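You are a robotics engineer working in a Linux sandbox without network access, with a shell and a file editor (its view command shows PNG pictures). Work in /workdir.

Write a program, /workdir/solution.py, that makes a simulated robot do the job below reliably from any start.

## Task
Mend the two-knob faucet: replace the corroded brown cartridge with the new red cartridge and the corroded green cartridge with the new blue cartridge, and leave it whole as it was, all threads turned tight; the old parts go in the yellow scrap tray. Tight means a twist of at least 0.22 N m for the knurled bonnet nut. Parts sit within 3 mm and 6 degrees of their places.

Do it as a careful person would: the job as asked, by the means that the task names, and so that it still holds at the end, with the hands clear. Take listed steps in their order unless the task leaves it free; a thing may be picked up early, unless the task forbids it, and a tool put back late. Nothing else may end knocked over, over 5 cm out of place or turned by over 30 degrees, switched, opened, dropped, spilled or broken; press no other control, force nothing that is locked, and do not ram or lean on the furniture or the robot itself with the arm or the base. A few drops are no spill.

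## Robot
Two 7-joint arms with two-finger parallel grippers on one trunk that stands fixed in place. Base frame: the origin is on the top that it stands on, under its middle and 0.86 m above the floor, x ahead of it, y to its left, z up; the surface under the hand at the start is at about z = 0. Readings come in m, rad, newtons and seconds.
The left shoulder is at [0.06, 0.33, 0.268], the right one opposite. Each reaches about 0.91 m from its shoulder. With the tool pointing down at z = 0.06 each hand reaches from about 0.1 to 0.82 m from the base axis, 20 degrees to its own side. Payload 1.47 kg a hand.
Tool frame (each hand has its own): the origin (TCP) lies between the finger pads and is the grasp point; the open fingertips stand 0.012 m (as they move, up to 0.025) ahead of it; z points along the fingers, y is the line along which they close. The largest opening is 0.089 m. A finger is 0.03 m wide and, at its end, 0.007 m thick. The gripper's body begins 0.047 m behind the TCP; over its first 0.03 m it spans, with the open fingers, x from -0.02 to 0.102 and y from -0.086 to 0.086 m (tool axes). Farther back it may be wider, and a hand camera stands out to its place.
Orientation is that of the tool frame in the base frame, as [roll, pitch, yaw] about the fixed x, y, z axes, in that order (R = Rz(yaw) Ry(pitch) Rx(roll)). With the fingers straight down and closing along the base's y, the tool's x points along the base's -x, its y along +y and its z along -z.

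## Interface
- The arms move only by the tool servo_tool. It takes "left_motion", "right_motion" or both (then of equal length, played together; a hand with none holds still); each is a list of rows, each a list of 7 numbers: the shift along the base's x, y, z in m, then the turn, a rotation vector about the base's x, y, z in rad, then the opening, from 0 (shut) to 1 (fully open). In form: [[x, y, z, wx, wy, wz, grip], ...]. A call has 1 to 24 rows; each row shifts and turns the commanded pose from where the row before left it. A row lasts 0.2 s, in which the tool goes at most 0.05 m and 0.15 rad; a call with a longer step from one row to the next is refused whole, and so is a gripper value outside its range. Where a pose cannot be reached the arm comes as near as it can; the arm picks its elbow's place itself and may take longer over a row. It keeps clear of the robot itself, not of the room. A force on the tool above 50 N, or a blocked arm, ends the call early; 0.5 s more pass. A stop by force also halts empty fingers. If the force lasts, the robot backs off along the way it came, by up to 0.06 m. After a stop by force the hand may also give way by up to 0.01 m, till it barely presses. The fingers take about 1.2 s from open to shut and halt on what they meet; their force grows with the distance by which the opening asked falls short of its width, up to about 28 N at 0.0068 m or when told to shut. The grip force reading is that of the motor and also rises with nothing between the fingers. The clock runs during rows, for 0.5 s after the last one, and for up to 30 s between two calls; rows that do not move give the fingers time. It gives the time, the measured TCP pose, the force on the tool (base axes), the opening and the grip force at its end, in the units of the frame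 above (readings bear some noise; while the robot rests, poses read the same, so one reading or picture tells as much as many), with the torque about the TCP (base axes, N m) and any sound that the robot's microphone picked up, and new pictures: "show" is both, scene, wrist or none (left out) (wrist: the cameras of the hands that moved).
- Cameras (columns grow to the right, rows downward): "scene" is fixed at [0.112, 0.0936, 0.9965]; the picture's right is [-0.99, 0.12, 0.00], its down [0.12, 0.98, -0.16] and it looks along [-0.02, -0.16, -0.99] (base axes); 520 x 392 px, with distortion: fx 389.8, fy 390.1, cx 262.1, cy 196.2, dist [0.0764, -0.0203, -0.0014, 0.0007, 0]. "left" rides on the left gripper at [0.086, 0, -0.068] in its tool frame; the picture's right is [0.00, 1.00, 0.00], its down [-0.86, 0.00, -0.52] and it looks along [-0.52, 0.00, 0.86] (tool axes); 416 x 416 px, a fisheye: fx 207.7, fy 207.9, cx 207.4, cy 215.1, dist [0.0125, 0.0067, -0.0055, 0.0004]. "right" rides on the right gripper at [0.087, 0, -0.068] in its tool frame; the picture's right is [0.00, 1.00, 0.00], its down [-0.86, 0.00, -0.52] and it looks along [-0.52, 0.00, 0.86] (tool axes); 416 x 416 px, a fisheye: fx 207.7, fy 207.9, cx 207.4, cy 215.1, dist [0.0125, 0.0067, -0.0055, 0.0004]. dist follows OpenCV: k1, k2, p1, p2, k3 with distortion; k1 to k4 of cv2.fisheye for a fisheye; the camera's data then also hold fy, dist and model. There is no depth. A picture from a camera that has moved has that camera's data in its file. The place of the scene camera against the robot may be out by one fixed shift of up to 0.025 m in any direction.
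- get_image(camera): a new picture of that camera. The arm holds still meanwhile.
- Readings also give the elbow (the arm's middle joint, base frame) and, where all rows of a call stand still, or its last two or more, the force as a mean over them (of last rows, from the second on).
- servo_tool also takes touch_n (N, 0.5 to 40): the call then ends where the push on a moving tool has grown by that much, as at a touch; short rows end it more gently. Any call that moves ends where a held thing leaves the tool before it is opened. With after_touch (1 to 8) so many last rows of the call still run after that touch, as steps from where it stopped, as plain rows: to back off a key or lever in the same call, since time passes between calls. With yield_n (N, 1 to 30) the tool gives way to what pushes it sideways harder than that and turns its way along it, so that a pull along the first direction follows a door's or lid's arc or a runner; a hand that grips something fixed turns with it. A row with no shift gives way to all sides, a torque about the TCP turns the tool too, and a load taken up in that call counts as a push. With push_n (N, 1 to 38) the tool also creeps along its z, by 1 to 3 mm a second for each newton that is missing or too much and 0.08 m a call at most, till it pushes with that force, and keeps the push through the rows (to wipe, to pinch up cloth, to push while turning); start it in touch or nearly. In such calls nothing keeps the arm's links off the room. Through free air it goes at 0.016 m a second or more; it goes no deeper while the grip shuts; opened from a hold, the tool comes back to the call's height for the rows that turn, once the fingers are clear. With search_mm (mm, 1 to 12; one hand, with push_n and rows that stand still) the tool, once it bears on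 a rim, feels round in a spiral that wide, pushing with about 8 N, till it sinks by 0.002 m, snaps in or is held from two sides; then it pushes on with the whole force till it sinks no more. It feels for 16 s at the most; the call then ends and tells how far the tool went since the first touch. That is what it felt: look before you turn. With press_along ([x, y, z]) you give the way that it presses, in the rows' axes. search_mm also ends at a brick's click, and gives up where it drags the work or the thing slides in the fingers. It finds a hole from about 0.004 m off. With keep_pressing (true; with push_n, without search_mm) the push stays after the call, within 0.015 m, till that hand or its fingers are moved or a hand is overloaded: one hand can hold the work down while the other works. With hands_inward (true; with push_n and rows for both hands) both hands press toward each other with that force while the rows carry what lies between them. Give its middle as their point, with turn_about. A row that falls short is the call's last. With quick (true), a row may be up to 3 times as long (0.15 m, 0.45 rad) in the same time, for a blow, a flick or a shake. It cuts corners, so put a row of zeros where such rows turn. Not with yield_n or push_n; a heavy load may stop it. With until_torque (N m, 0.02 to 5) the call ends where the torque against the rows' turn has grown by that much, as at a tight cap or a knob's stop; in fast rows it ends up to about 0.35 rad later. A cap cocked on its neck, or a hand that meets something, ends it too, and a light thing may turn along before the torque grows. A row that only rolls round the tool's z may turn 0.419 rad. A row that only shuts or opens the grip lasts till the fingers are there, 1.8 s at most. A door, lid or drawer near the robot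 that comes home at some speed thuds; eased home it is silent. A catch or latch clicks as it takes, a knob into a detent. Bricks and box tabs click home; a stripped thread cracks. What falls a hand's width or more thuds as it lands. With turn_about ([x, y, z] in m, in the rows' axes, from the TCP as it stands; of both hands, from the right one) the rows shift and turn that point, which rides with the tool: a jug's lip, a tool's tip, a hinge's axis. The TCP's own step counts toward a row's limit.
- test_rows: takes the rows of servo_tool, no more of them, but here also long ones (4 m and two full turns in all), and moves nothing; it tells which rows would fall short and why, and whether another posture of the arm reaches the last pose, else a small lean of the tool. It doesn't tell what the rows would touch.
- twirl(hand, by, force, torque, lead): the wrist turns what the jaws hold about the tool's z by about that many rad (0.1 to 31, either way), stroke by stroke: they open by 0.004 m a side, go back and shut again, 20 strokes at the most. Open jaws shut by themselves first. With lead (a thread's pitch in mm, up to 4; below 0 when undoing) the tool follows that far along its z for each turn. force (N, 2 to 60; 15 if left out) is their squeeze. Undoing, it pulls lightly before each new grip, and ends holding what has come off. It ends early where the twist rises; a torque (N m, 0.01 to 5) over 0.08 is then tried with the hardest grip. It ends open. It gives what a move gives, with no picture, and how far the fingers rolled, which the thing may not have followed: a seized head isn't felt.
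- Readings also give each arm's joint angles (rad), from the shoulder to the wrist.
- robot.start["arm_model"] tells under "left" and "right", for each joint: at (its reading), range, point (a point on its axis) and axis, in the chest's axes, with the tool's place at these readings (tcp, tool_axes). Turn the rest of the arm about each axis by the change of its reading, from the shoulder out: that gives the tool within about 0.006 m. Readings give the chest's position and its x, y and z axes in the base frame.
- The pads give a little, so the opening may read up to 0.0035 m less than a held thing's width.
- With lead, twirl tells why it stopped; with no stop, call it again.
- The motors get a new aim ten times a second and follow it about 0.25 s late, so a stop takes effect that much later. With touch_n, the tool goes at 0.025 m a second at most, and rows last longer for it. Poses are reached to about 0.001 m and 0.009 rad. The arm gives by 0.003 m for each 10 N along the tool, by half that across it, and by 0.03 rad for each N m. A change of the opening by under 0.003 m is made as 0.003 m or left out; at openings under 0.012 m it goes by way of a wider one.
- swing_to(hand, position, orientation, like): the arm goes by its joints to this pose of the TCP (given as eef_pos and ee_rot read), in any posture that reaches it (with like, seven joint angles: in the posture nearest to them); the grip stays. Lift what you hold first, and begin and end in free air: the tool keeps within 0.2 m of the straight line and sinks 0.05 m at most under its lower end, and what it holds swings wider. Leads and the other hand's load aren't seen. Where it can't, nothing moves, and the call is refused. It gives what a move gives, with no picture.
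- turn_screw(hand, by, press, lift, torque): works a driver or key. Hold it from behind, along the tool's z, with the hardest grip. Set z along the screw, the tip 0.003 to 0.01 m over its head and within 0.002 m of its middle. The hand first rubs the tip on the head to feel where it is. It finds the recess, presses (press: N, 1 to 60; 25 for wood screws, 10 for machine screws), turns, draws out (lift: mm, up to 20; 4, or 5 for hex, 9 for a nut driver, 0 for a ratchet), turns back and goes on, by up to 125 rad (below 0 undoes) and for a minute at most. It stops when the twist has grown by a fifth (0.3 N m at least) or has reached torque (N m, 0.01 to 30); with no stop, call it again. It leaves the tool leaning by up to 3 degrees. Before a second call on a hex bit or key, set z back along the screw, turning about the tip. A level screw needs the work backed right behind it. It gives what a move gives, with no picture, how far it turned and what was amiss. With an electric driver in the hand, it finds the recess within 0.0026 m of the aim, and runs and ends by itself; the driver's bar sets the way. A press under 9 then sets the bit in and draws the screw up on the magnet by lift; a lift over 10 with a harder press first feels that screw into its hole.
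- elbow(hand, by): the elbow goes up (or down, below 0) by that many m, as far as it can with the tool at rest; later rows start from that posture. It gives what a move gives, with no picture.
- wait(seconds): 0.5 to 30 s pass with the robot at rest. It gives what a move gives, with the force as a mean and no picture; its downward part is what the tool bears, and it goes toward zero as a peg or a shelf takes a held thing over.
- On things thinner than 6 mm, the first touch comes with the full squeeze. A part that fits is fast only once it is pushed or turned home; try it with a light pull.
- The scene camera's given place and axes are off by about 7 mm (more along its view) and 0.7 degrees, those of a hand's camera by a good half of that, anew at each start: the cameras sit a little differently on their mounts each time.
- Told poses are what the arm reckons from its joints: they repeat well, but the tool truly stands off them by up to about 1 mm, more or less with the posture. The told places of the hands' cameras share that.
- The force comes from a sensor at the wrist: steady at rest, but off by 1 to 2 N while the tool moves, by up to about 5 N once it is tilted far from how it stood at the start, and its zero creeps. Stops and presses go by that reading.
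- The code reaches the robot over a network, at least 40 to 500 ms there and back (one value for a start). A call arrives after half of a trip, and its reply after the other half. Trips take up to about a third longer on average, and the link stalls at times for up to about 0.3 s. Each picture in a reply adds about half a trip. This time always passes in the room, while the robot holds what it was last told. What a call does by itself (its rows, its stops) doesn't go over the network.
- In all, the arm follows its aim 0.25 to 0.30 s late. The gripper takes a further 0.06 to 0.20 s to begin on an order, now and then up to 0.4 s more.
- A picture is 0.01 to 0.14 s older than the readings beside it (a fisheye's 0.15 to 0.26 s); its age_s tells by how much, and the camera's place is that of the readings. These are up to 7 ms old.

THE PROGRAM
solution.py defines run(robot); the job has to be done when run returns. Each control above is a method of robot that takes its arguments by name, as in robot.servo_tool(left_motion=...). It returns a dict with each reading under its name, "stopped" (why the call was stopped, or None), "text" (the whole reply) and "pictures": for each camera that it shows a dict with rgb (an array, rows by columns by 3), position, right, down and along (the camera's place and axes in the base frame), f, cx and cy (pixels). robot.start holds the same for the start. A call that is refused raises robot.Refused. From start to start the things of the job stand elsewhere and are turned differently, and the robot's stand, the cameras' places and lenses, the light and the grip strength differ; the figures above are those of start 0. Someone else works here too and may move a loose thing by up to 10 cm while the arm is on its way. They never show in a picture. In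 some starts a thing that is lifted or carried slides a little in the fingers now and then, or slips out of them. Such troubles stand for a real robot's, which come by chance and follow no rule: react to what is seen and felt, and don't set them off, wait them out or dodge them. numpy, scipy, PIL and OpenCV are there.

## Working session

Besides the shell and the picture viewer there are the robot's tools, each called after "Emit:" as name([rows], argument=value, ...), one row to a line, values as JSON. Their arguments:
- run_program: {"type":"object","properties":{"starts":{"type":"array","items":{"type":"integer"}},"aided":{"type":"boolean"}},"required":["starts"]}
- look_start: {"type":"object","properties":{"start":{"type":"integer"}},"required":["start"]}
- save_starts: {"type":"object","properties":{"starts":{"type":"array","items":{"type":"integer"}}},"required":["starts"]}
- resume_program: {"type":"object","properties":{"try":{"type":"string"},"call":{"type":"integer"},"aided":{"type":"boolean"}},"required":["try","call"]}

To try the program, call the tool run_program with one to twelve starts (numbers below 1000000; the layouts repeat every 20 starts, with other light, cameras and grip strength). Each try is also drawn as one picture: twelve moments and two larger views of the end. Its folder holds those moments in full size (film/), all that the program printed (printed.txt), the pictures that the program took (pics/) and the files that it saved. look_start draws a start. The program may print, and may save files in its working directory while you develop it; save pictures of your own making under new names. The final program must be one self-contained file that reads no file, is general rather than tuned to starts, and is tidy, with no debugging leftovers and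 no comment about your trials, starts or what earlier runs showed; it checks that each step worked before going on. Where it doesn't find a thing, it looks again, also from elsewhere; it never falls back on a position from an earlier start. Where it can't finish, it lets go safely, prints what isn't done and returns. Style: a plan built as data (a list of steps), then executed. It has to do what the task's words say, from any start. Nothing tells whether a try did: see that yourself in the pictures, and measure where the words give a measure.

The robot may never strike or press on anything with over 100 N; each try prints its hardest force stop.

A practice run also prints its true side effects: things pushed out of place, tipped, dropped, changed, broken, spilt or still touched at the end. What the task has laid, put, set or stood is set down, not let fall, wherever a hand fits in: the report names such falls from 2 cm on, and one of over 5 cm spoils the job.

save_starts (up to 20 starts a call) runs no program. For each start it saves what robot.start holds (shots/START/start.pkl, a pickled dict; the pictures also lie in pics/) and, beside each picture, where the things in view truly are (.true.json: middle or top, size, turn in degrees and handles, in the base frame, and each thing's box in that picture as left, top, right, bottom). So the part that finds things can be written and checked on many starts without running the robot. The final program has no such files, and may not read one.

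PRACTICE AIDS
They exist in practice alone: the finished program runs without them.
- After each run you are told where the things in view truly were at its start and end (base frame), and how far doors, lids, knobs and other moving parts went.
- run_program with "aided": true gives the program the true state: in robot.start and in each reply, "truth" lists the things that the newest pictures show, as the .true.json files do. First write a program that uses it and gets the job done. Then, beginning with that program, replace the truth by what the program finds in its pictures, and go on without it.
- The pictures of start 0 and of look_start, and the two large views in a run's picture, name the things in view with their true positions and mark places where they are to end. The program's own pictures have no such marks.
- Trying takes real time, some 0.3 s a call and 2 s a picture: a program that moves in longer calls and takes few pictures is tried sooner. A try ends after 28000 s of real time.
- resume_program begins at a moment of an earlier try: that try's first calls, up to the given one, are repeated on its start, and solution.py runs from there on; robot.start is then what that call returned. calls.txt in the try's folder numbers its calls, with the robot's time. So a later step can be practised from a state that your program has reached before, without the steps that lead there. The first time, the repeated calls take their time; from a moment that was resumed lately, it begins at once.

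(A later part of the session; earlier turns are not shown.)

View /workdir/dev/m.png

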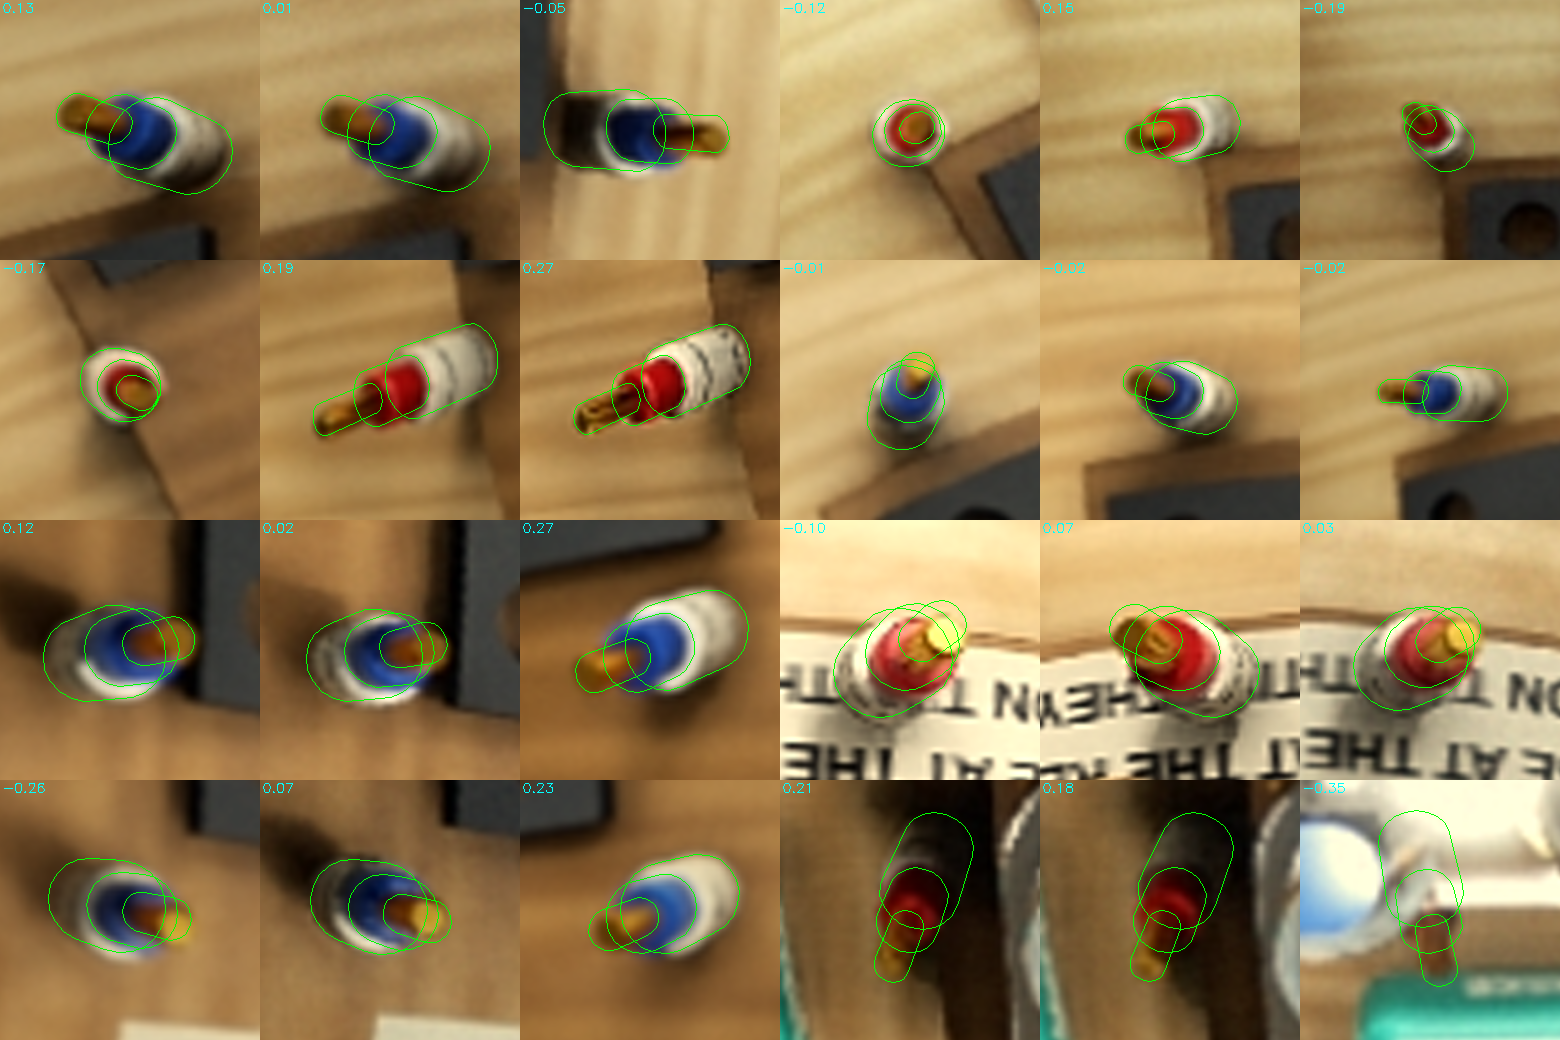

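```bash
cd /workdir; ls; ls src dev; cat src/1_core.py
```

```text
dev
log.txt
pics
runs
shots
solution.py
src
start0
dev:
cal009.pkl
collect.py
core.py
dbg.py
exp1.py
exp10.py
exp11.py
exp12.py
exp2.py
exp3.py
exp4.py
exp5.py
exp6.py
exp7.py
exp8.py
exp9.py
lg.sh
lib0.py
m.png
mont.py
off.py
ol.py
pk.py
sc0.png
sc1.png
sc2.png
sc3.png
view.py
vw.py

src:
1_core.py
2_view.py
3_things.py
4_motion.py
5_find.py
"""Mend a two-knob faucet: swap both cartridges and put everything back together."""
import math
from collections import namedtuple
from contextlib import suppress

import cv2
import numpy as np
from scipy.optimize import least_squares, minimize
from scipy.spatial.transform import Rotation

FULL_GAP = 0.0887
AHEAD, LEFT, UP = np.eye(3)
DOWN = np.diag([-1.0, 1.0, -1.0])       # fingers down, closing along y, camera towards the robot


class Trouble(Exception):
    """A step did not work."""


# ---------------------------------------------------------------- geometry

def vec(*values):
    return np.array(values, float)


def unit(v):
    return np.asarray(v, float) / np.linalg.norm(v)


def turn(axis, angle):
    """The rotation matrix about a unit axis."""
    x, y, z = axis
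    k = np.array([[0, -z, y], [z, 0, -x], [-y, x, 0]], float)
    return np.eye(3) + math.sin(angle) * k + (1 - math.cos(angle)) * (k @ k)


def rotvec(matrix):
    return Rotation.from_matrix(matrix).as_rotvec()


def spun(vector):
    return Rotation.from_rotvec(vector).as_matrix()


def angle_between(one, other):
    return math.acos(np.clip((np.trace(one @ other.T) - 1) / 2, -1, 1))


def down(yaw):
    """Fingers straight down, turned by yaw about the vertical."""
    return turn(UP, yaw) @ DOWN


def around(count):
    return np.linspace(-math.pi, math.pi, count, endpoint=False)


def at_height(point, z):
    return vec(point[0], point[1], z)


def apart(one, other):
    """The level distance between two points."""
    return math.hypot(one[0] - other[0], one[1] - other[1])


class Pose(namedtuple("Pose", "pos rot")):
    """A place and axes."""

    def __call__(self, points):
        return np.asarray(points, float) @ self.rot.T + self.pos

    def __matmul__(self, other):
        return Pose(self(other.pos), self.rot @ other.rot)

    def inverse(self):
        return Pose(-self.pos @ self.rot, self.rot.T)

    def raised(self, by):
        return Pose(self.pos + by * UP, self.rot)

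    @property
    def tilt(self):
        return math.acos(np.clip(self.rot[2, 2], -1, 1))


def upright(pos, yaw=0.0):
    return Pose(np.array(pos, float), turn(UP, yaw))


def drum(radius, low, high, x=0.0, y=0.0):
    """Points on the rims of an upright cylinder."""
    return np.array([(x + radius * math.cos(a), y + radius * math.sin(a), z) for z in {low, high} for a in around(20)])


def block(*spans):
    """A lattice of points that fills a box, given by its spans along x, y and z."""
    steps = [np.linspace(low, high, math.ceil(abs(high - low) / 0.015) + 1) for low, high in spans]
    return np.stack(np.meshgrid(*steps), -1).reshape(-1, 3)


# ---------------------------------------------------------------- kinematics

class Chain:
    """Forward and inverse kinematics of one arm."""

    def __init__(self, model, chest):
        self.at = np.array(model["at"])
        self.low, self.high = np.array(model["range"]).T
        self.points = np.array(model["point"]) + chest
        self.axes = np.array([unit(a) for a in model["axis"]])
        self.tcp = np.array(model["tcp"]) + chest
        self.rot = Rotation.from_matrix(np.array(model["tool_axes"]).T).as_matrix()

    def forward(self, q):
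        """The tool's pose, and each joint's point and axis."""
        rot, shift = np.eye(3), np.zeros(3)
        points, axes = np.empty((7, 3)), np.empty((7, 3))
        for i in range(7):
            points[i], axes[i] = rot @ self.points[i] + shift, rot @ self.axes[i]
            step = turn(axes[i], q[i] - self.at[i])
            rot, shift = step @ rot, step @ (shift - points[i]) + points[i]
        return Pose(rot @ self.tcp + shift, rot @ self.rot), points, axes

    def solve(self, pose, q, rounds):
        """Joint angles near q that give this pose, or None."""
        for _ in range(rounds):
            now, points, axes = self.forward(q)
            error = np.concatenate([pose.pos - now.pos, 0.25 * rotvec(pose.rot @ now.rot.T)])
            size = np.linalg.norm(error)
            if size < 1e-3:
                return q
            jac = np.vstack([np.cross(axes, now.pos - points).T, 0.25 * axes.T])
            step = jac.T @ np.linalg.solve(jac @ jac.T + 2e-4 * np.eye(6), error * min(1.0, 0.12 / size))
            q = np.clip(q + step, self.low + 0.04, self.high - 0.04)
        return None

    def margin(self, q):
        """How far the joints are from their stops."""
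        return float(np.min(np.minimum(q - self.low, self.high - q)))

    def posture(self, pose):
        """The plain elbow-up posture for a pose, or None."""
        wrist = pose((0, 0, -0.25)) - self.points[0]
        q = vec(math.atan2(wrist[1], wrist[0]) * self.axes[0][2], -0.3, 0, 2.1, 0, 1.3, 0)
        now, _, axes = self.forward(q)
        twist = Rotation.from_matrix(pose.rot @ now.rot.T).as_quat()
        q[6] = (2 * math.atan2(twist[:3] @ axes[6], twist[3]) + math.pi) % math.tau - math.pi
        return self.solve(pose, np.clip(q, self.low + 0.05, self.high - 0.05), rounds=30)

    def follows(self, q, poses):
        """Whether the arm can pass through these poses from the posture q on."""
        for pose in poses:
            q = self.solve(pose, q, rounds=15)
            if q is None:
                return False
        return self.margin(q) > 0.08


# ---------------------------------------------------------------- the arms

def tip_reach(gap):
    """How far the fingertips stand ahead of the TCP at this opening."""
    return math.sqrt(0.055 ** 2 - (gap / 2 - 0.009) ** 2) - 0.030


HOUSING = np.vstack([block((-0.02, 0.02), (-0.04, 0.04), (-0.047, -0.047)),
                     block((-0.0375, 0.0375), (-0.05, 0.05), (-0.24, -0.062)),
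                     block((0.05, 0.102), (-0.016, 0.016), (-0.1, -0.05))])


def hand_points(gap):
    """Points that fill the hand at this opening, in the tool's axes."""
    widths = ((0.0, 0.007), (0.015, 0.008), (0.03, 0.014), (0.045, 0.028), (0.06, 0.042))
    fingers = [block((-0.015, 0.015), (side * gap / 2, side * (gap / 2 + width)), [tip_reach(gap) - back] * 2)
               for side in (-1, 1) for back, width in widths]
    return np.vstack([HOUSING, *fingers])


class Arm:
    """One arm: its readings, the pose that it was last told, and its moves."""

    def __init__(self, robot, readings, side):
        self.robot, self.readings, self.side = robot, readings, side
        self.sign = 1 if side == "left" else -1
        self.chain = Chain(readings["arm_model"][side], np.array(readings["chest position"]))
        self.aim, self.asked_gap = self.pose, min(self.gap, FULL_GAP)
        self.camera_error, self.camera_gains = np.zeros(6), np.ones(3)
        self.load = self.load_pose = self.load_gap = None
        self.resting = False

    pos = property(lambda self: np.array(self.readings[self.side + "_eef_pos"]))
    rot = property(lambda self: Rotation.from_euler("xyz", self.readings[self.side + "_ee_rot"]).as_matrix())
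    pose = property(lambda self: Pose(self.pos, self.rot))
    force = property(lambda self: np.array(self.readings[self.side + "_wrist_force"]))
    torque = property(lambda self: np.array(self.readings[self.side + "_ft_torque"]))
    gap = property(lambda self: self.readings[self.side + "_finger_gap"])
    joints = property(lambda self: np.array(self.readings[self.side + "_joint angles"]))

    def call(self, control, **arguments):
        reply = getattr(self.robot, control)(**arguments)
        self.readings.update(reply)
        return reply

    def play(self, rows, **options):
        """Run rows of shifts and turns; keep track of the pose that they ask for; stop where the robot does."""
        self.resting = False
        for first in range(0, len(rows), 24):
            part = [[*map(float, row), self.asked_gap / FULL_GAP] for row in rows[first:first + 24]]
            reply = self.call("servo_tool", **{self.side + "_motion": part}, **options)
            ended = reply["stopped"] or "out of reach" in reply["text"]
            for row in np.array(part):
                self.aim = Pose(self.aim.pos + row[:3], spun(row[3:6]) @ self.aim.rot)
            if ended or "yield_n" in options or "push_n" in options:
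                self.aim = self.pose
            if ended:
                break
        return reply

    def steps_to(self, poses):
        """The shifts and turns that lead from the pose last told through these."""
        return [np.concatenate([goal.pos - last.pos, rotvec(goal.rot @ last.rot.T)])
                for last, goal in zip([self.aim, *poses], poses)]

    def path(self, poses, step=0.045, **options):
        """Go in straight lines through these poses."""
        rows = []
        for leg in self.steps_to(poses):
            count = max(1, math.ceil(np.linalg.norm(leg[:3]) / step), math.ceil(np.linalg.norm(leg[3:]) / 0.145))
            rows += [leg / count] * count
        return self.play(rows, **options)

    def move(self, pose, **options):
        return self.path([pose], **options)

    def rise(self, by, **options):
        return self.move(self.aim.raised(by), **options)

    def stay(self, rows, **options):
        return self.play(np.zeros((rows, 6)), **options)

    def jaws(self, gap, **options):
        self.asked_gap = gap
        return self.stay(1, **options)

    def can_pass(self, poses):
        """Ask the robot whether these poses are in reach, one after the other."""
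        rows = [[*map(float, leg), self.asked_gap / FULL_GAP] for leg in self.steps_to(poses)]
        try:
            return "fall short" not in self.robot.test_rows(**{self.side + "_motion": rows})["text"]
        except self.robot.Refused:
            return False

    def view(self):
        """A picture from the hand's camera, once the hand is still."""
        self.call("wait", seconds=0.5)
        picture = self.call("get_image", camera=self.side)["pictures"][self.side]
        return View(picture, self.rot, self.camera_error, self.camera_gains)
```

```bash
cd /workdir; cat src/2_view.py src/3_things.py
```

```text
# ---------------------------------------------------------------- pictures

def ramp(value, middle, width):
    return np.clip((value - middle) / width, -1, 1)


# From -1 (not at all) to 1 (fully), given red, green and blue as shares of the brightest of them.
COLOURS = {
    "red": lambda r, g, b: ramp(r - g - abs(g - b), 0.3, 0.2),
    "blue": lambda r, g, b: ramp(b - np.maximum(r, g), 0.17, 0.2),
    "green": lambda r, g, b: np.minimum(ramp(g - r, 0.12, 0.15), ramp(g - b, 0.08, 0.08)),
    "white": lambda r, g, b: ramp(np.minimum(np.minimum(r, g), b), 0.68, 0.15),
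    "brass": lambda r, g, b: ramp(g - b, 0.40, 0.08),
    "yellow": lambda r, g, b: np.minimum(ramp(g - b, 0.45, 0.12), ramp(g - r, -0.25, 0.06)),
    "brown": lambda r, g, b: np.minimum(ramp(r - g, 0.27, 0.08), ramp(b - g, -0.27, 0.08)),
}

# A convex piece of a thing: it shows its colour (weight above 0), only hides what is behind it (0),
# or is a border in which the colour must not go on (below 0).
Mark = namedtuple("Mark", "points colour weight")


class View:
    """A picture from a hand's fisheye camera, whose mounting error is given in the tool's axes."""

    def __init__(self, picture, tool, error=np.zeros(6), gains=np.ones(3)):
        self.picture, self.tool, self.gains = picture, tool, gains
        self.focal, self.middle = vec(picture["f"], picture["fy"]), vec(picture["cx"], picture["cy"])
        self.bend = [*picture["dist"][::-1], 1]
        self.origin = np.array(picture["position"]) + tool @ error[:3]
        self.axes = np.array([picture["right"], picture["down"], picture["along"]]) @ spun(tool @ error[3:]).T
        self.size = np.array(picture["rgb"].shape[1::-1])
        self.maps = {}

    def project(self, points):
        """The pixels of points."""
        local = (points - self.origin) @ self.axes.T
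        off = np.hypot(local[..., 0], local[..., 1]) + 1e-9
        angle = np.minimum(np.arctan2(off, local[..., 2]), 1.5)
        return local[..., :2] * (angle * np.polyval(self.bend, angle ** 2) / off)[..., None] * self.focal + self.middle

    def on_level(self, pixel, z):
        """The point at this height, or the points at these heights, that a pixel shows."""
        plane = (pixel - self.middle) / self.focal
        off = angle = np.linalg.norm(plane) + 1e-9
        for _ in range(5):
            angle = off / np.polyval(self.bend, angle ** 2)
        ray = vec(*(plane / off * math.sin(angle)), math.cos(angle)) @ self.axes
        return self.origin + np.multiply.outer(z - self.origin[2], ray / min(ray[2], -0.05))

    def shows(self, points):
        """Whether points lie in the clear part of the picture, ahead of the fingers."""
        pixels = self.project(points)
        return (np.linalg.norm(pixels - self.middle, axis=-1) < 195) & (pixels[..., 1] < self.middle[1] + 80)

    def sample(self, image, points):
        """The values of an image of this view where it shows the points."""
        pixels = np.clip(np.round(self.project(points)).astype(int), 0, self.size - 1)
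        return image[pixels[..., 1], pixels[..., 0]]

    def shade(self, colour):
        """How much each pixel has of a colour."""
        if colour not in self.maps:
            rgb = (self.picture["rgb"] * self.gains).astype(np.float32)
            bright = rgb.max(2)
            if colour == "dark":
                closed = cv2.morphologyEx(bright, cv2.MORPH_CLOSE, np.ones((35, 35), np.uint8))
                self.maps[colour] = ramp(-bright / (closed + 10), -0.55, 0.25)
            else:
                shares = np.moveaxis(rgb, 2, 0) / (bright + 10)
                self.maps[colour] = COLOURS[colour](*shares) * np.clip((bright - 22) / 25, 0, 1)
        return self.maps[colour]

    def blobs(self, colour):
        """The middles and areas of the patches of a colour."""
        _, _, stats, middles = cv2.connectedComponentsWithStats((self.shade(colour) > 0.2).astype(np.uint8))
        return [(middle, area) for middle, area in zip(middles[1:], stats[1:, cv2.CC_STAT_AREA]) if area >= 6]

    def match(self, marks, pose):
        """Paint the marks at a pose, near ones first; give the pixels that bear them out, and all their pixels."""
        free = np.ones(self.size[::-1], np.float32)
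        score = area = 0.0
        placed = [(pose(mark.points), mark) for mark in marks]
        placed.sort(key=lambda item: np.linalg.norm(item[0].mean(0) - self.origin))
        for points, mark in placed:
            hull = cv2.convexHull(self.project(points).astype(np.float32))[:, 0]
            left, top = np.maximum(hull.min(0), 0).astype(int)
            right, bottom = np.minimum(hull.max(0) + 2, self.size).astype(int)
            if len(hull) < 3 or right <= left or bottom <= top:
                continue
            edges = np.roll(hull, -1, 0) - hull
            edges /= np.hypot(*edges.T)[:, None] + 1e-9
            across = edges[:, 1:] * (hull[:, :1] - np.arange(left, right, dtype=np.float32))
            along = edges[:, :1] * (np.arange(top, bottom, dtype=np.float32) - hull[:, 1:])
            window = np.s_[top:bottom, left:right]
            painted = np.clip((across[:, None] + along[:, :, None]).min(0) + 0.5, 0, 1) * free[window]
            free[window] -= painted
            if mark.weight:
                shade = self.shade(mark.colour)[window]
                score += mark.weight * float((painted * (shade if mark.weight > 0 else np.maximum(shade, 0))).sum())
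                area += max(mark.weight, 0) * float(painted.sum())
        return score, area

    def quality(self, marks, pose):
        """How well the picture bears out the marks at a pose, from -1 to 1."""
        score, area = self.match(marks, pose)
        return score / (area + 4)


def fit(views, marks, pose, shifts=(AHEAD, LEFT), turns=()):
    """The pose near this one, shifted along and turned about the given axes, that the views bear out best."""
    pivot = pose(np.vstack([mark.points for mark in marks]).mean(0))
    shifts, turns = np.reshape(shifts, (-1, 3)), np.reshape(turns, (-1, 3))

    def moved(x):
        spin = spun(0.06 * x[len(shifts):] @ turns)
        return Pose(pivot + spin @ (pose.pos - pivot) + 0.002 * x[:len(shifts)] @ shifts, spin @ pose.rot)

    count = len(shifts) + len(turns)
    best = minimize(lambda x: -sum(view.match(marks, moved(x))[0] for view in views), np.zeros(count),
                    method="Nelder-Mead", options={"initial_simplex": np.vstack([np.zeros(count), np.eye(count)]),
                                                   "xatol": 0.03, "fatol": 0.1, "maxfev": 60 * count})
    return moved(best.x)


# ---------------------------------------------------------------- the things and their measures

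VALVE = 0.051           # from the faucet's middle to each valve; the red side is +y, the spout points to -x
BOARD_TOP = 0.012
BOARD_TINT = 1.418, 0.553       # the board's red and blue against its green, in white light
SIDES = {"red": 1, "blue": -1}

# solids and marks are given from the foot; seat: the foot's height when fitted; grip: the TCP's place;
# width: what the jaws read when they hold it; opening: how far they open for it.
Kind = namedtuple("Kind", "name solids marks seat grip width opening")


def disc(radius, z, x=0.0, y=0.0):
    return drum(radius, z, z, x, y)


def knob(colour):
    body = drum(0.0205, 0, 0.032)
    marks = [Mark(disc(0.009, 0.032), colour, 1), Mark(body, colour, -0.5)]
    return Kind("knob", [body], marks, 0.09, vec(0, 0, 0.028), 0.0405, 0.056)


def cartridge(colour, body_colour):
    collar, body, stem = drum(0.0075, 0.027, 0.042), drum(0.01, 0, 0.027), drum(0.004, 0.042, 0.06)
    marks = [Mark(collar, colour, 1), Mark(body, body_colour, 0.5), Mark(stem, "brass", 0.3)]
    return Kind("cartridge", [collar, body, stem], marks, 0.0515, vec(0, 0, 0.0555), 0.0148, 0.038)


def nut():
    body = drum(0.0185, 0, 0.017)
    marks = [Mark(body, "brass", 1), Mark(disc(0.007, 0.017), "brass", 0), Mark(disc(0.026, 0), "brass", -1)]
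    return Kind("nut", [body], marks, 0.0655, vec(0, 0, 0.027), 0.0365, 0.052)


def cover():
    solids = [block((-0.0275, 0.0275), (-0.078, 0.078), (0, 0.045)),
              block((-0.096, 0.012), (-0.011, 0.011), (0.055, 0.104))]
    dot = disc(0.0045, 0) @ turn(LEFT, math.pi / 2)
    marks = [Mark(disc(0.0085, 0.045, 0, side * VALVE), "dark", 1) for side in (1, -1)]
    marks += [Mark(dot + (-0.0275, side * 0.0475, 0.024), colour, 1) for colour, side in SIDES.items()]
    return Kind("cover", solids, marks, 0.044, vec(-0.012, 0, 0.091), 0.0207, 0.045)


def tray():
    box = block((-0.0425, 0.0425), (-0.055, 0.055), (0, 0.022))
    marks = [Mark(box, "yellow", 1), Mark(block((-0.06, 0.06), (-0.072, 0.072), (0, 0)), "yellow", -1)]
    return Kind("tray", [box], marks, None, None, None, None)


# The faucet's body on its pedestal, and the board that carries it and the spares' holder.
BOARD = block((-0.14, 0.06), (-0.27, 0.27), (BOARD_TOP, BOARD_TOP))
FIXTURE = [BOARD, block((-0.036, 0.036), (-0.087, 0.087), (0.045, 0.045)),
           block((-0.008, 0.008), (-VALVE, VALVE), (0.072, 0.072)),
           disc(0.016, 0.076, 0, VALVE), disc(0.016, 0.076, 0, -VALVE),
           block((-0.132, -0.09), (-0.256, -0.152), (0.027, 0.027))]
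PLATE_DOTS = [[Mark(disc(0.0045, 0.044, -0.0228, side * VALVE), colour, 1)] for colour, side in SIDES.items()]
TRUNK = [disc(0.055, 1.0), disc(0.064, 1.0, 0.06, 0.33), disc(0.064, 1.0, 0.06, -0.33)]
TALLEST = 0.2


class Part:
    """A thing of the job; its place is "seat", "bench", "hand", "tray" or None when it has to be looked for."""

    def __init__(self, name, kind, side=0, place=None):
        self.name, self.kind, self.side, self.place = name, kind, side, place
        self.pose = None
        self.points = np.vstack(kind.solids)


class Relief:
    """The heights of what stands on the table, on a grid."""
    CELL, CORNER, SIZE = 0.0025, vec(-0.3, -0.9), np.array([480, 720])

    def __init__(self, solids):
        self.grids = {0: np.zeros(self.SIZE[::-1], np.float32)}
        for points in sorted(solids, key=lambda points: points[:, 2].max()):
            cv2.fillConvexPoly(self.grids[0], cv2.convexHull(self.cells(points)), float(points[:, 2].max()))

    def cells(self, points):
        return np.clip(np.round((points[..., :2] - self.CORNER) / self.CELL), 0, self.SIZE - 1).astype(np.int32)

    def under(self, points, margin=0.0):
        """The greatest height within a margin of each point."""
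        cells = round(margin / self.CELL)
        if cells not in self.grids:
            kernel = cv2.getStructuringElement(cv2.MORPH_ELLIPSE, (2 * cells + 1,) * 2)
            self.grids[cells] = cv2.dilate(self.grids[0], kernel)
        index = self.cells(points)
        return self.grids[cells][index[..., 1], index[..., 0]]

    def room(self, points, margin):
        """How far the points stay above what lies within a margin of them."""
        return float((points[:, 2] - self.under(points, margin)).min())
```

```bash
cd /workdir; cat src/4_motion.py src/5_find.py
```

```text
# ---------------------------------------------------------------- moving among the things

Option = namedtuple("Option", "arm pose cost", defaults=[0.0])


class Bench:
    """Knows where the things are, and moves the hands so that they keep clear of them."""

    def __init__(self, robot):
        self.robot, self.readings = robot, dict(robot.start)
        self.arms = [Arm(robot, self.readings, side) for side in ("right", "left")]
        self.faucet, self.clutter = None, []
        parts = [Part("cover", cover(), 0, "seat"), Part("tray", tray())]
        for (colour, side), old in zip(SIDES.items(), ("brown", "green")):
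            parts += [Part(f"{colour} knob", knob(colour), side, "seat"), Part(f"{colour} nut", nut(), side, "seat"),
                      Part(f"{old} cartridge", cartridge(old, old), side, "seat"),
                      Part(f"{colour} cartridge", cartridge(colour, "white"), side)]
        self.parts = {part.name: part for part in parts}

    def seat(self, part):
        """The pose of a part when it is fitted."""
        return self.faucet @ upright((0, part.side * VALVE, part.kind.seat))

    def set_faucet(self, pose):
        """Note where the faucet stands; what is fitted to it goes along."""
        change = None if self.faucet is None else pose @ self.faucet.inverse()
        self.faucet = pose
        for part in self.parts.values():
            if part.place == "seat":
                part.pose = self.seat(part) if part.pose is None else change @ part.pose

    def relief(self, but=(), extra=()):
        if self.faucet is None:
            return Relief([*TRUNK, block((0, 0.9), (-0.9, 0.9), (TALLEST, TALLEST))])
        things = [part.pose(solid) for part in self.parts.values() for solid in part.kind.solids
                  if part.place in ("seat", "bench", "tray") and part not in but]
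        return Relief([*TRUNK, *map(self.faucet, FIXTURE), *self.clutter, *things, *extra])

    def other(self, arm):
        return self.arms[arm is self.arms[0]]

    def strain(self, arm, pose, hand, relief):
        """How awkward a pose is; infinite where the hand would touch something or the arm cannot take it."""
        points = pose(hand)
        if relief.room(points, 0.0025) < 0.001:
            return math.inf
        posture = arm.chain.posture(pose)
        if posture is None or arm.chain.margin(posture) < 0.1:
            return math.inf
        cramped = sum(relief.room(points, margin) < 0.001 for margin in (0.005, 0.01, 0.015))
        stretched = max(0.0, apart(pose.pos, arm.chain.points[0]) - 0.45)
        return 4 * max(0.0, 0.5 - arm.chain.margin(posture)) + 0.5 * cramped + 5 * stretched

    def route(self, arm, corners, goal, winding, relief):
        """Poses that lead by way of the corners to the goal, just high enough to pass over everything."""
        body = hand_points(max(arm.gap, arm.asked_gap))
        if arm.load:
            body = np.vstack([body, arm.load_pose(arm.load.points)])
        start, spin = arm.aim, rotvec(goal.rot @ arm.aim.rot.T)
        stops = [(start.pos, 0), *zip(corners, (0, 1)), (goal.pos, 1)]
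        sweep = np.linalg.norm(spin + winding * math.tau * UP)
        samples = [(start.pos, 0)]
        for (here, begun), (there, ended) in zip(stops, stops[1:]):
            count = 3 * max(1, math.ceil(apart(here, there) / 0.04), math.ceil((ended - begun) * sweep / 0.14))
            samples += [(here + (there - here) * k / count, begun + (ended - begun) * k / count)
                        for k in range(1, count + 1)]
        poses = [Pose(pos, turn(UP, share * winding * math.tau) @ spun(share * spin) @ start.rot)
                 for pos, share in samples]
        need = np.array([pose.pos[2] + max(0.0, 0.012 - relief.room(pose(body), 0.0125)) for pose in poses])
        if need.max() > 0.6:
            return None
        need = np.array([need[max(0, k - 2):k + 3].max() for k in range(0, len(poses), 3)])
        need = np.minimum(np.maximum.accumulate(need), np.maximum.accumulate(need[::-1])[::-1])
        return [Pose(at_height(pose.pos, z), pose.rot) for pose, z in zip(poses[::3], need)] + [goal]

    def travel(self, arm, goal, then=()):
        """Go to a pose from which the poses in then are in reach; False, without a move, where there is no way."""
        self.raise_elbow(arm)
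        relief = self.relief()
        detour = [vec(max(pos[0], 0.26), *pos[1:]) for pos in (arm.aim.pos, goal.pos)]
        for corners in ([], detour):
            for winding in (0, 1, -1):
                poses = self.route(arm, corners, goal, winding, relief)
                if poses is None:
                    continue
                checked = [*poses[:-1][::max(2, math.ceil(len(poses) / 18))], goal, *then]
                if arm.chain.follows(arm.joints, checked) and arm.can_pass(checked):
                    self.expect_arrival(arm, arm.path(poses), goal)
                    return True
        return False

    def expect_arrival(self, arm, reply, goal):
        self.check_load(arm)
        if np.linalg.norm(arm.pos - goal.pos) > 0.006 or angle_between(arm.rot, goal.rot) > 0.06:
            raise Trouble(f"the {arm.side} hand did not get through: {reply['stopped'] or 'out of reach'}")

    def check_load(self, arm):
        """Make sure that the hand still holds its part."""
        part = arm.load
        if part and arm.gap < arm.load_gap - 0.004:
            part.pose, part.place, arm.load = arm.pose @ arm.load_pose, None, None
            raise Trouble(f"the {part.name} slipped out of the fingers")

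    def raise_elbow(self, arm):
        """Bring a sunken elbow back up."""
        posture = arm.chain.posture(arm.pose)
        if posture is not None:
            sunk = arm.chain.forward(posture)[1][3, 2] - arm.readings[arm.side + "_elbow"][2]
            if sunk > 0.06:
                with suppress(self.robot.Refused):
                    arm.call("elbow", hand=arm.side, by=float(sunk))

    def reach(self, options, hover=0.0, gap=None, but=()):
        """Bring a hand over the least awkward of these poses, the other hand out of its way; give that option."""
        relief, hand = self.relief(but), hand_points(gap or options[0].arm.gap)
        costs = [option.cost + 0.15 * angle_between(option.pose.rot, option.arm.aim.rot) + 0.6 * option.arm.resting
                 + self.strain(option.arm, option.pose, hand, relief) for option in options]
        for option in [options[index] for index in np.argsort(costs)[:8] if costs[index] < math.inf]:
            self.rest(self.other(option.arm))
            option.arm.asked_gap = gap or option.arm.asked_gap
            if self.travel(option.arm, option.pose.raised(hover), [option.pose]):
                return option
        raise Trouble("no hand finds a way there")

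    def rest(self, arm):
        """Take a hand out to its side."""
        arm.resting = arm.resting or any(self.travel(arm, Pose(vec(0.33, arm.sign * 0.44, 0.3), down(arm.sign * yaw)))
                                         for yaw in (1.4, 2.2, -2.6))

    def look(self, pos, yaw=0.0, arms=None):
        """A view from a hand at this place, turned by about this yaw."""
        busy = [arm for arm in self.arms if arm.load]
        options = [Option(arm, Pose(np.array(pos), down(yaw + off)), abs(off))
                   for arm in busy or arms or self.arms for off in around(12)]
        return self.reach(options).arm.view()


# ---------------------------------------------------------------- finding the things

def pair_poses(view, left, right):
    """The level poses that put two marks, which differ only in y, on blobs of their colours."""
    (x, y, z), spacing = left.points.mean(0), left.points[:, 1].mean() - right.points[:, 1].mean()
    return lambda level: [
        upright(at_height(a, level), math.atan2(b[0] - a[0], a[1] - b[1])) @ upright((-x, -y, 0))
        for a in (view.on_level(pixel, level + z) for pixel, _ in view.blobs(left.colour))
        for b in (view.on_level(pixel, level + z) for pixel, _ in view.blobs(right.colour))
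        if abs(apart(a, b) - spacing) < 0.008]


def best_views(views, marks, pose, count):
    """The views that bear out the marks at a pose best."""
    return sorted(views, key=lambda view: -view.match(marks, pose)[0])[:count]


def support(views, marks, pose):
    """How well the two best views bear out the marks at a pose."""
    return sum(sorted([0, 0] + [view.quality(marks, pose) for view in views])[-2:]) / 2


def lean(tilt, heading):
    """The axes of a round part whose top leans towards a heading."""
    return turn(UP, heading) @ turn(LEFT, tilt)


class Finder(Bench):
    """Finds the things in the pictures of the hands' cameras."""

    def landmarks(self):
        """Groups of marks that show where the faucet stands, as it is put together now, in its own axes."""
        if self.parts["cover"].place != "seat":
            return PLATE_DOTS
        groups = []
        for colour, side in SIDES.items():
            if self.parts[f"{colour} knob"].place == "seat":
                groups.append([Mark(disc(0.009, 0.122, 0, side * VALVE), colour, 1)])
            elif self.parts[f"{colour} cartridge"].place == "seat":
                groups.append([Mark(drum(0.0075, 0.089, 0.0935, 0, side * VALVE), colour, 1),
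                               Mark(drum(0.004, 0.0935, 0.1115, 0, side * VALVE), colour, 0)])
        return groups

    def sightings(self, view):
        """The landmarks that a view shows near their expected places: where each belongs, and where it is seen."""
        found = []
        for marks in self.landmarks():
            pose = fit([view], marks, self.faucet)
            if view.quality(marks, pose) > 0.35:
                found.append((marks[0].points.mean(0), pose(marks[0].points.mean(0))))
        return found

    def faucet_in(self, views):
        """The faucet's pose where two of these views agree on it, or None."""
        left, right = (marks[0] for marks in self.landmarks())
        found = [(view, fit([view], [left, right], pose, turns=[UP]))
                 for view in views for pose in pair_poses(view, left, right)(0.0)]
        agreed = [(min(one.quality([left, right], pose), two.quality([left, right], twin)), pose)
                  for one, pose in found for two, twin in found if apart(one.origin, two.origin) > 0.1
                  and apart(pose.pos, twin.pos) < 0.025 and angle_between(pose.rot, twin.rot) < 0.15]
        quality, pose = max(agreed, key=lambda item: item[0], default=(0, None))
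        return pose if quality > 0.25 else None

    def calibrate(self, arm, views):
        """Work out how a hand's camera sits and how it tints, and where the faucet is; give the corrected views."""
        seen = [(view, belongs, view.project(point)) for view in views for belongs, point in self.sightings(view)]
        if len(seen) < 8:
            raise Trouble("the knobs' caps are not seen well enough")

        def faucet(x):
            return self.faucet @ upright((x[6], x[7], 0), x[8])

        def misses(x):
            pixels = [View(view.picture, view.tool, x[:6]).project(faucet(x)(belongs)) - pixel
                      for view, belongs, pixel in seen]
            return np.concatenate([*pixels, 0.3 * x[:3] / 0.003, 0.3 * x[3:6] / 0.005])

        x = least_squares(misses, np.zeros(9), loss="soft_l1", f_scale=0.5, x_scale=0.003).x
        self.set_faucet(faucet(x))
        wood = self.faucet(block((-0.07, -0.045), (-0.24, 0.14), (BOARD_TOP, BOARD_TOP)))
        r, g, b = np.vstack([view.sample(view.picture["rgb"], wood) for view in views]).T + 1.0
        arm.camera_error, arm.camera_gains = x[:6], vec(BOARD_TINT[0] / np.median(r / g), 1, BOARD_TINT[1] / np.median(b / g))
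        return [View(view.picture, view.tool, arm.camera_error, arm.camera_gains) for view in views]

    def level_at(self, point):
        """The height of the surface on which something at this place stands."""
        x, y, _ = self.faucet.inverse()(point)
        return BOARD_TOP if -0.14 < x < 0.06 and abs(y) < 0.27 else 0.0

    def clues(self, part, views):
        """Points at which several views show a blob of the part's main colour and about its size."""
        key = part.kind.marks[0]
        size = np.ptp(key.points, axis=0).max()
        taken = [other.pose(mark.points.mean(0)) for other in self.parts.values() for mark in other.kind.marks
                 if other is not part and other.place and mark.colour == key.colour and mark.weight == 1]
        heights, clues = np.arange(0.004, 0.13, 0.004), []
        for view in views:
            for pixel, area in view.blobs(key.colour):
                line = view.on_level(pixel, heights)
                share = area / (size * view.focal[0] / np.linalg.norm(line[4] - view.origin)) ** 2
                if 0.1 < share < 2.0:
                    votes = sum(np.maximum(other.sample(other.shade(key.colour), line), 0) for other in views)
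                    point = line[votes >= 0.85 * votes.max()].mean(0)
                    x, y, _ = self.faucet.inverse()(point)
                    if x < 0.2 and abs(y) < 0.6 and all(np.linalg.norm(point - spot) > 0.012 for spot in taken):
                        clues.append(point)
        found = []
        while clues and len(found) < 6:
            near = np.linalg.norm(np.array(clues)[:, None] - np.array(clues), axis=2) < 0.6 * size
            group = near[near.sum(1).argmax()]
            if group.sum() < 2:
                break
            found.append(np.median(np.array(clues)[group], axis=0))
            clues = [clue for clue, used in zip(clues, group) if not used]
        return found

    def settle(self, part, views, pose):
        """Refit a round part as standing or lying on the surface, where it nearly does."""
        marks, axis = part.kind.marks, pose.rot[:, 2]
        level, radius = self.level_at(pose.pos), part.points[:, 0].max()
        if pose.tilt < 0.35:
            height = level if abs(pose.pos[2] - level) < 0.007 else pose.pos[2]
            return fit(views, marks, upright(at_height(pose(marks[0].points.mean(0)), height)))
        if pose.tilt > 1.35 and abs(pose((0, 0, 0.015))[2] - level - radius) < 0.006:
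            lying = Pose(at_height(pose.pos, level + radius), lean(math.pi / 2, math.atan2(axis[1], axis[0])))
            return fit(views, marks, lying, turns=[UP])
        return pose

    def poses_for(self, part, views):
        """Poses of a part that the views suggest."""
        marks, middle = part.kind.marks, part.kind.marks[0].points.mean(0)
        if part.kind.name == "cover":
            rough = [pose for view in views for pair in (marks[:2], marks[2:]) for level in (0.0, BOARD_TOP, 0.044)
                     for pose in pair_poses(view, *pair)(level)]
            rough.sort(key=lambda pose: -support(views, marks, pose))
            return [fit(best_views(views, marks, pose, 4), marks, pose, turns=[UP]) for pose in rough[:4]]
        poses = []
        for point in self.clues(part, views):
            near = sorted([view for view in views if view.shows(point)],
                          key=lambda view: np.linalg.norm(view.origin - point))[:5]
            if part.kind.name == "tray":
                rough = [upright(at_height(point, self.level_at(point)), yaw / 2) for yaw in around(6)]
            else:
                rots = [np.eye(3)] + [lean(tilt, heading) for tilt in (0.85, math.pi / 2) for heading in around(12)]
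                rough = [Pose(point - rot @ middle, rot) for rot in rots]
            pose = max(rough, key=lambda pose: sum(max(0, view.match(marks, pose)[0]) for view in near))
            near = [view for view in near if view.quality(marks, pose) > -0.2]
            if len(near) < 2:
                continue
            if part.kind.name == "tray":
                poses.append(fit(near, marks, fit(near, marks, pose, 4 * np.eye(3)[:2], [3 * UP]), turns=[UP]))
            else:
                poses.append(self.settle(part, near, fit(near, marks, pose, np.eye(3), pose.rot.T[:2])))
        return poses
```

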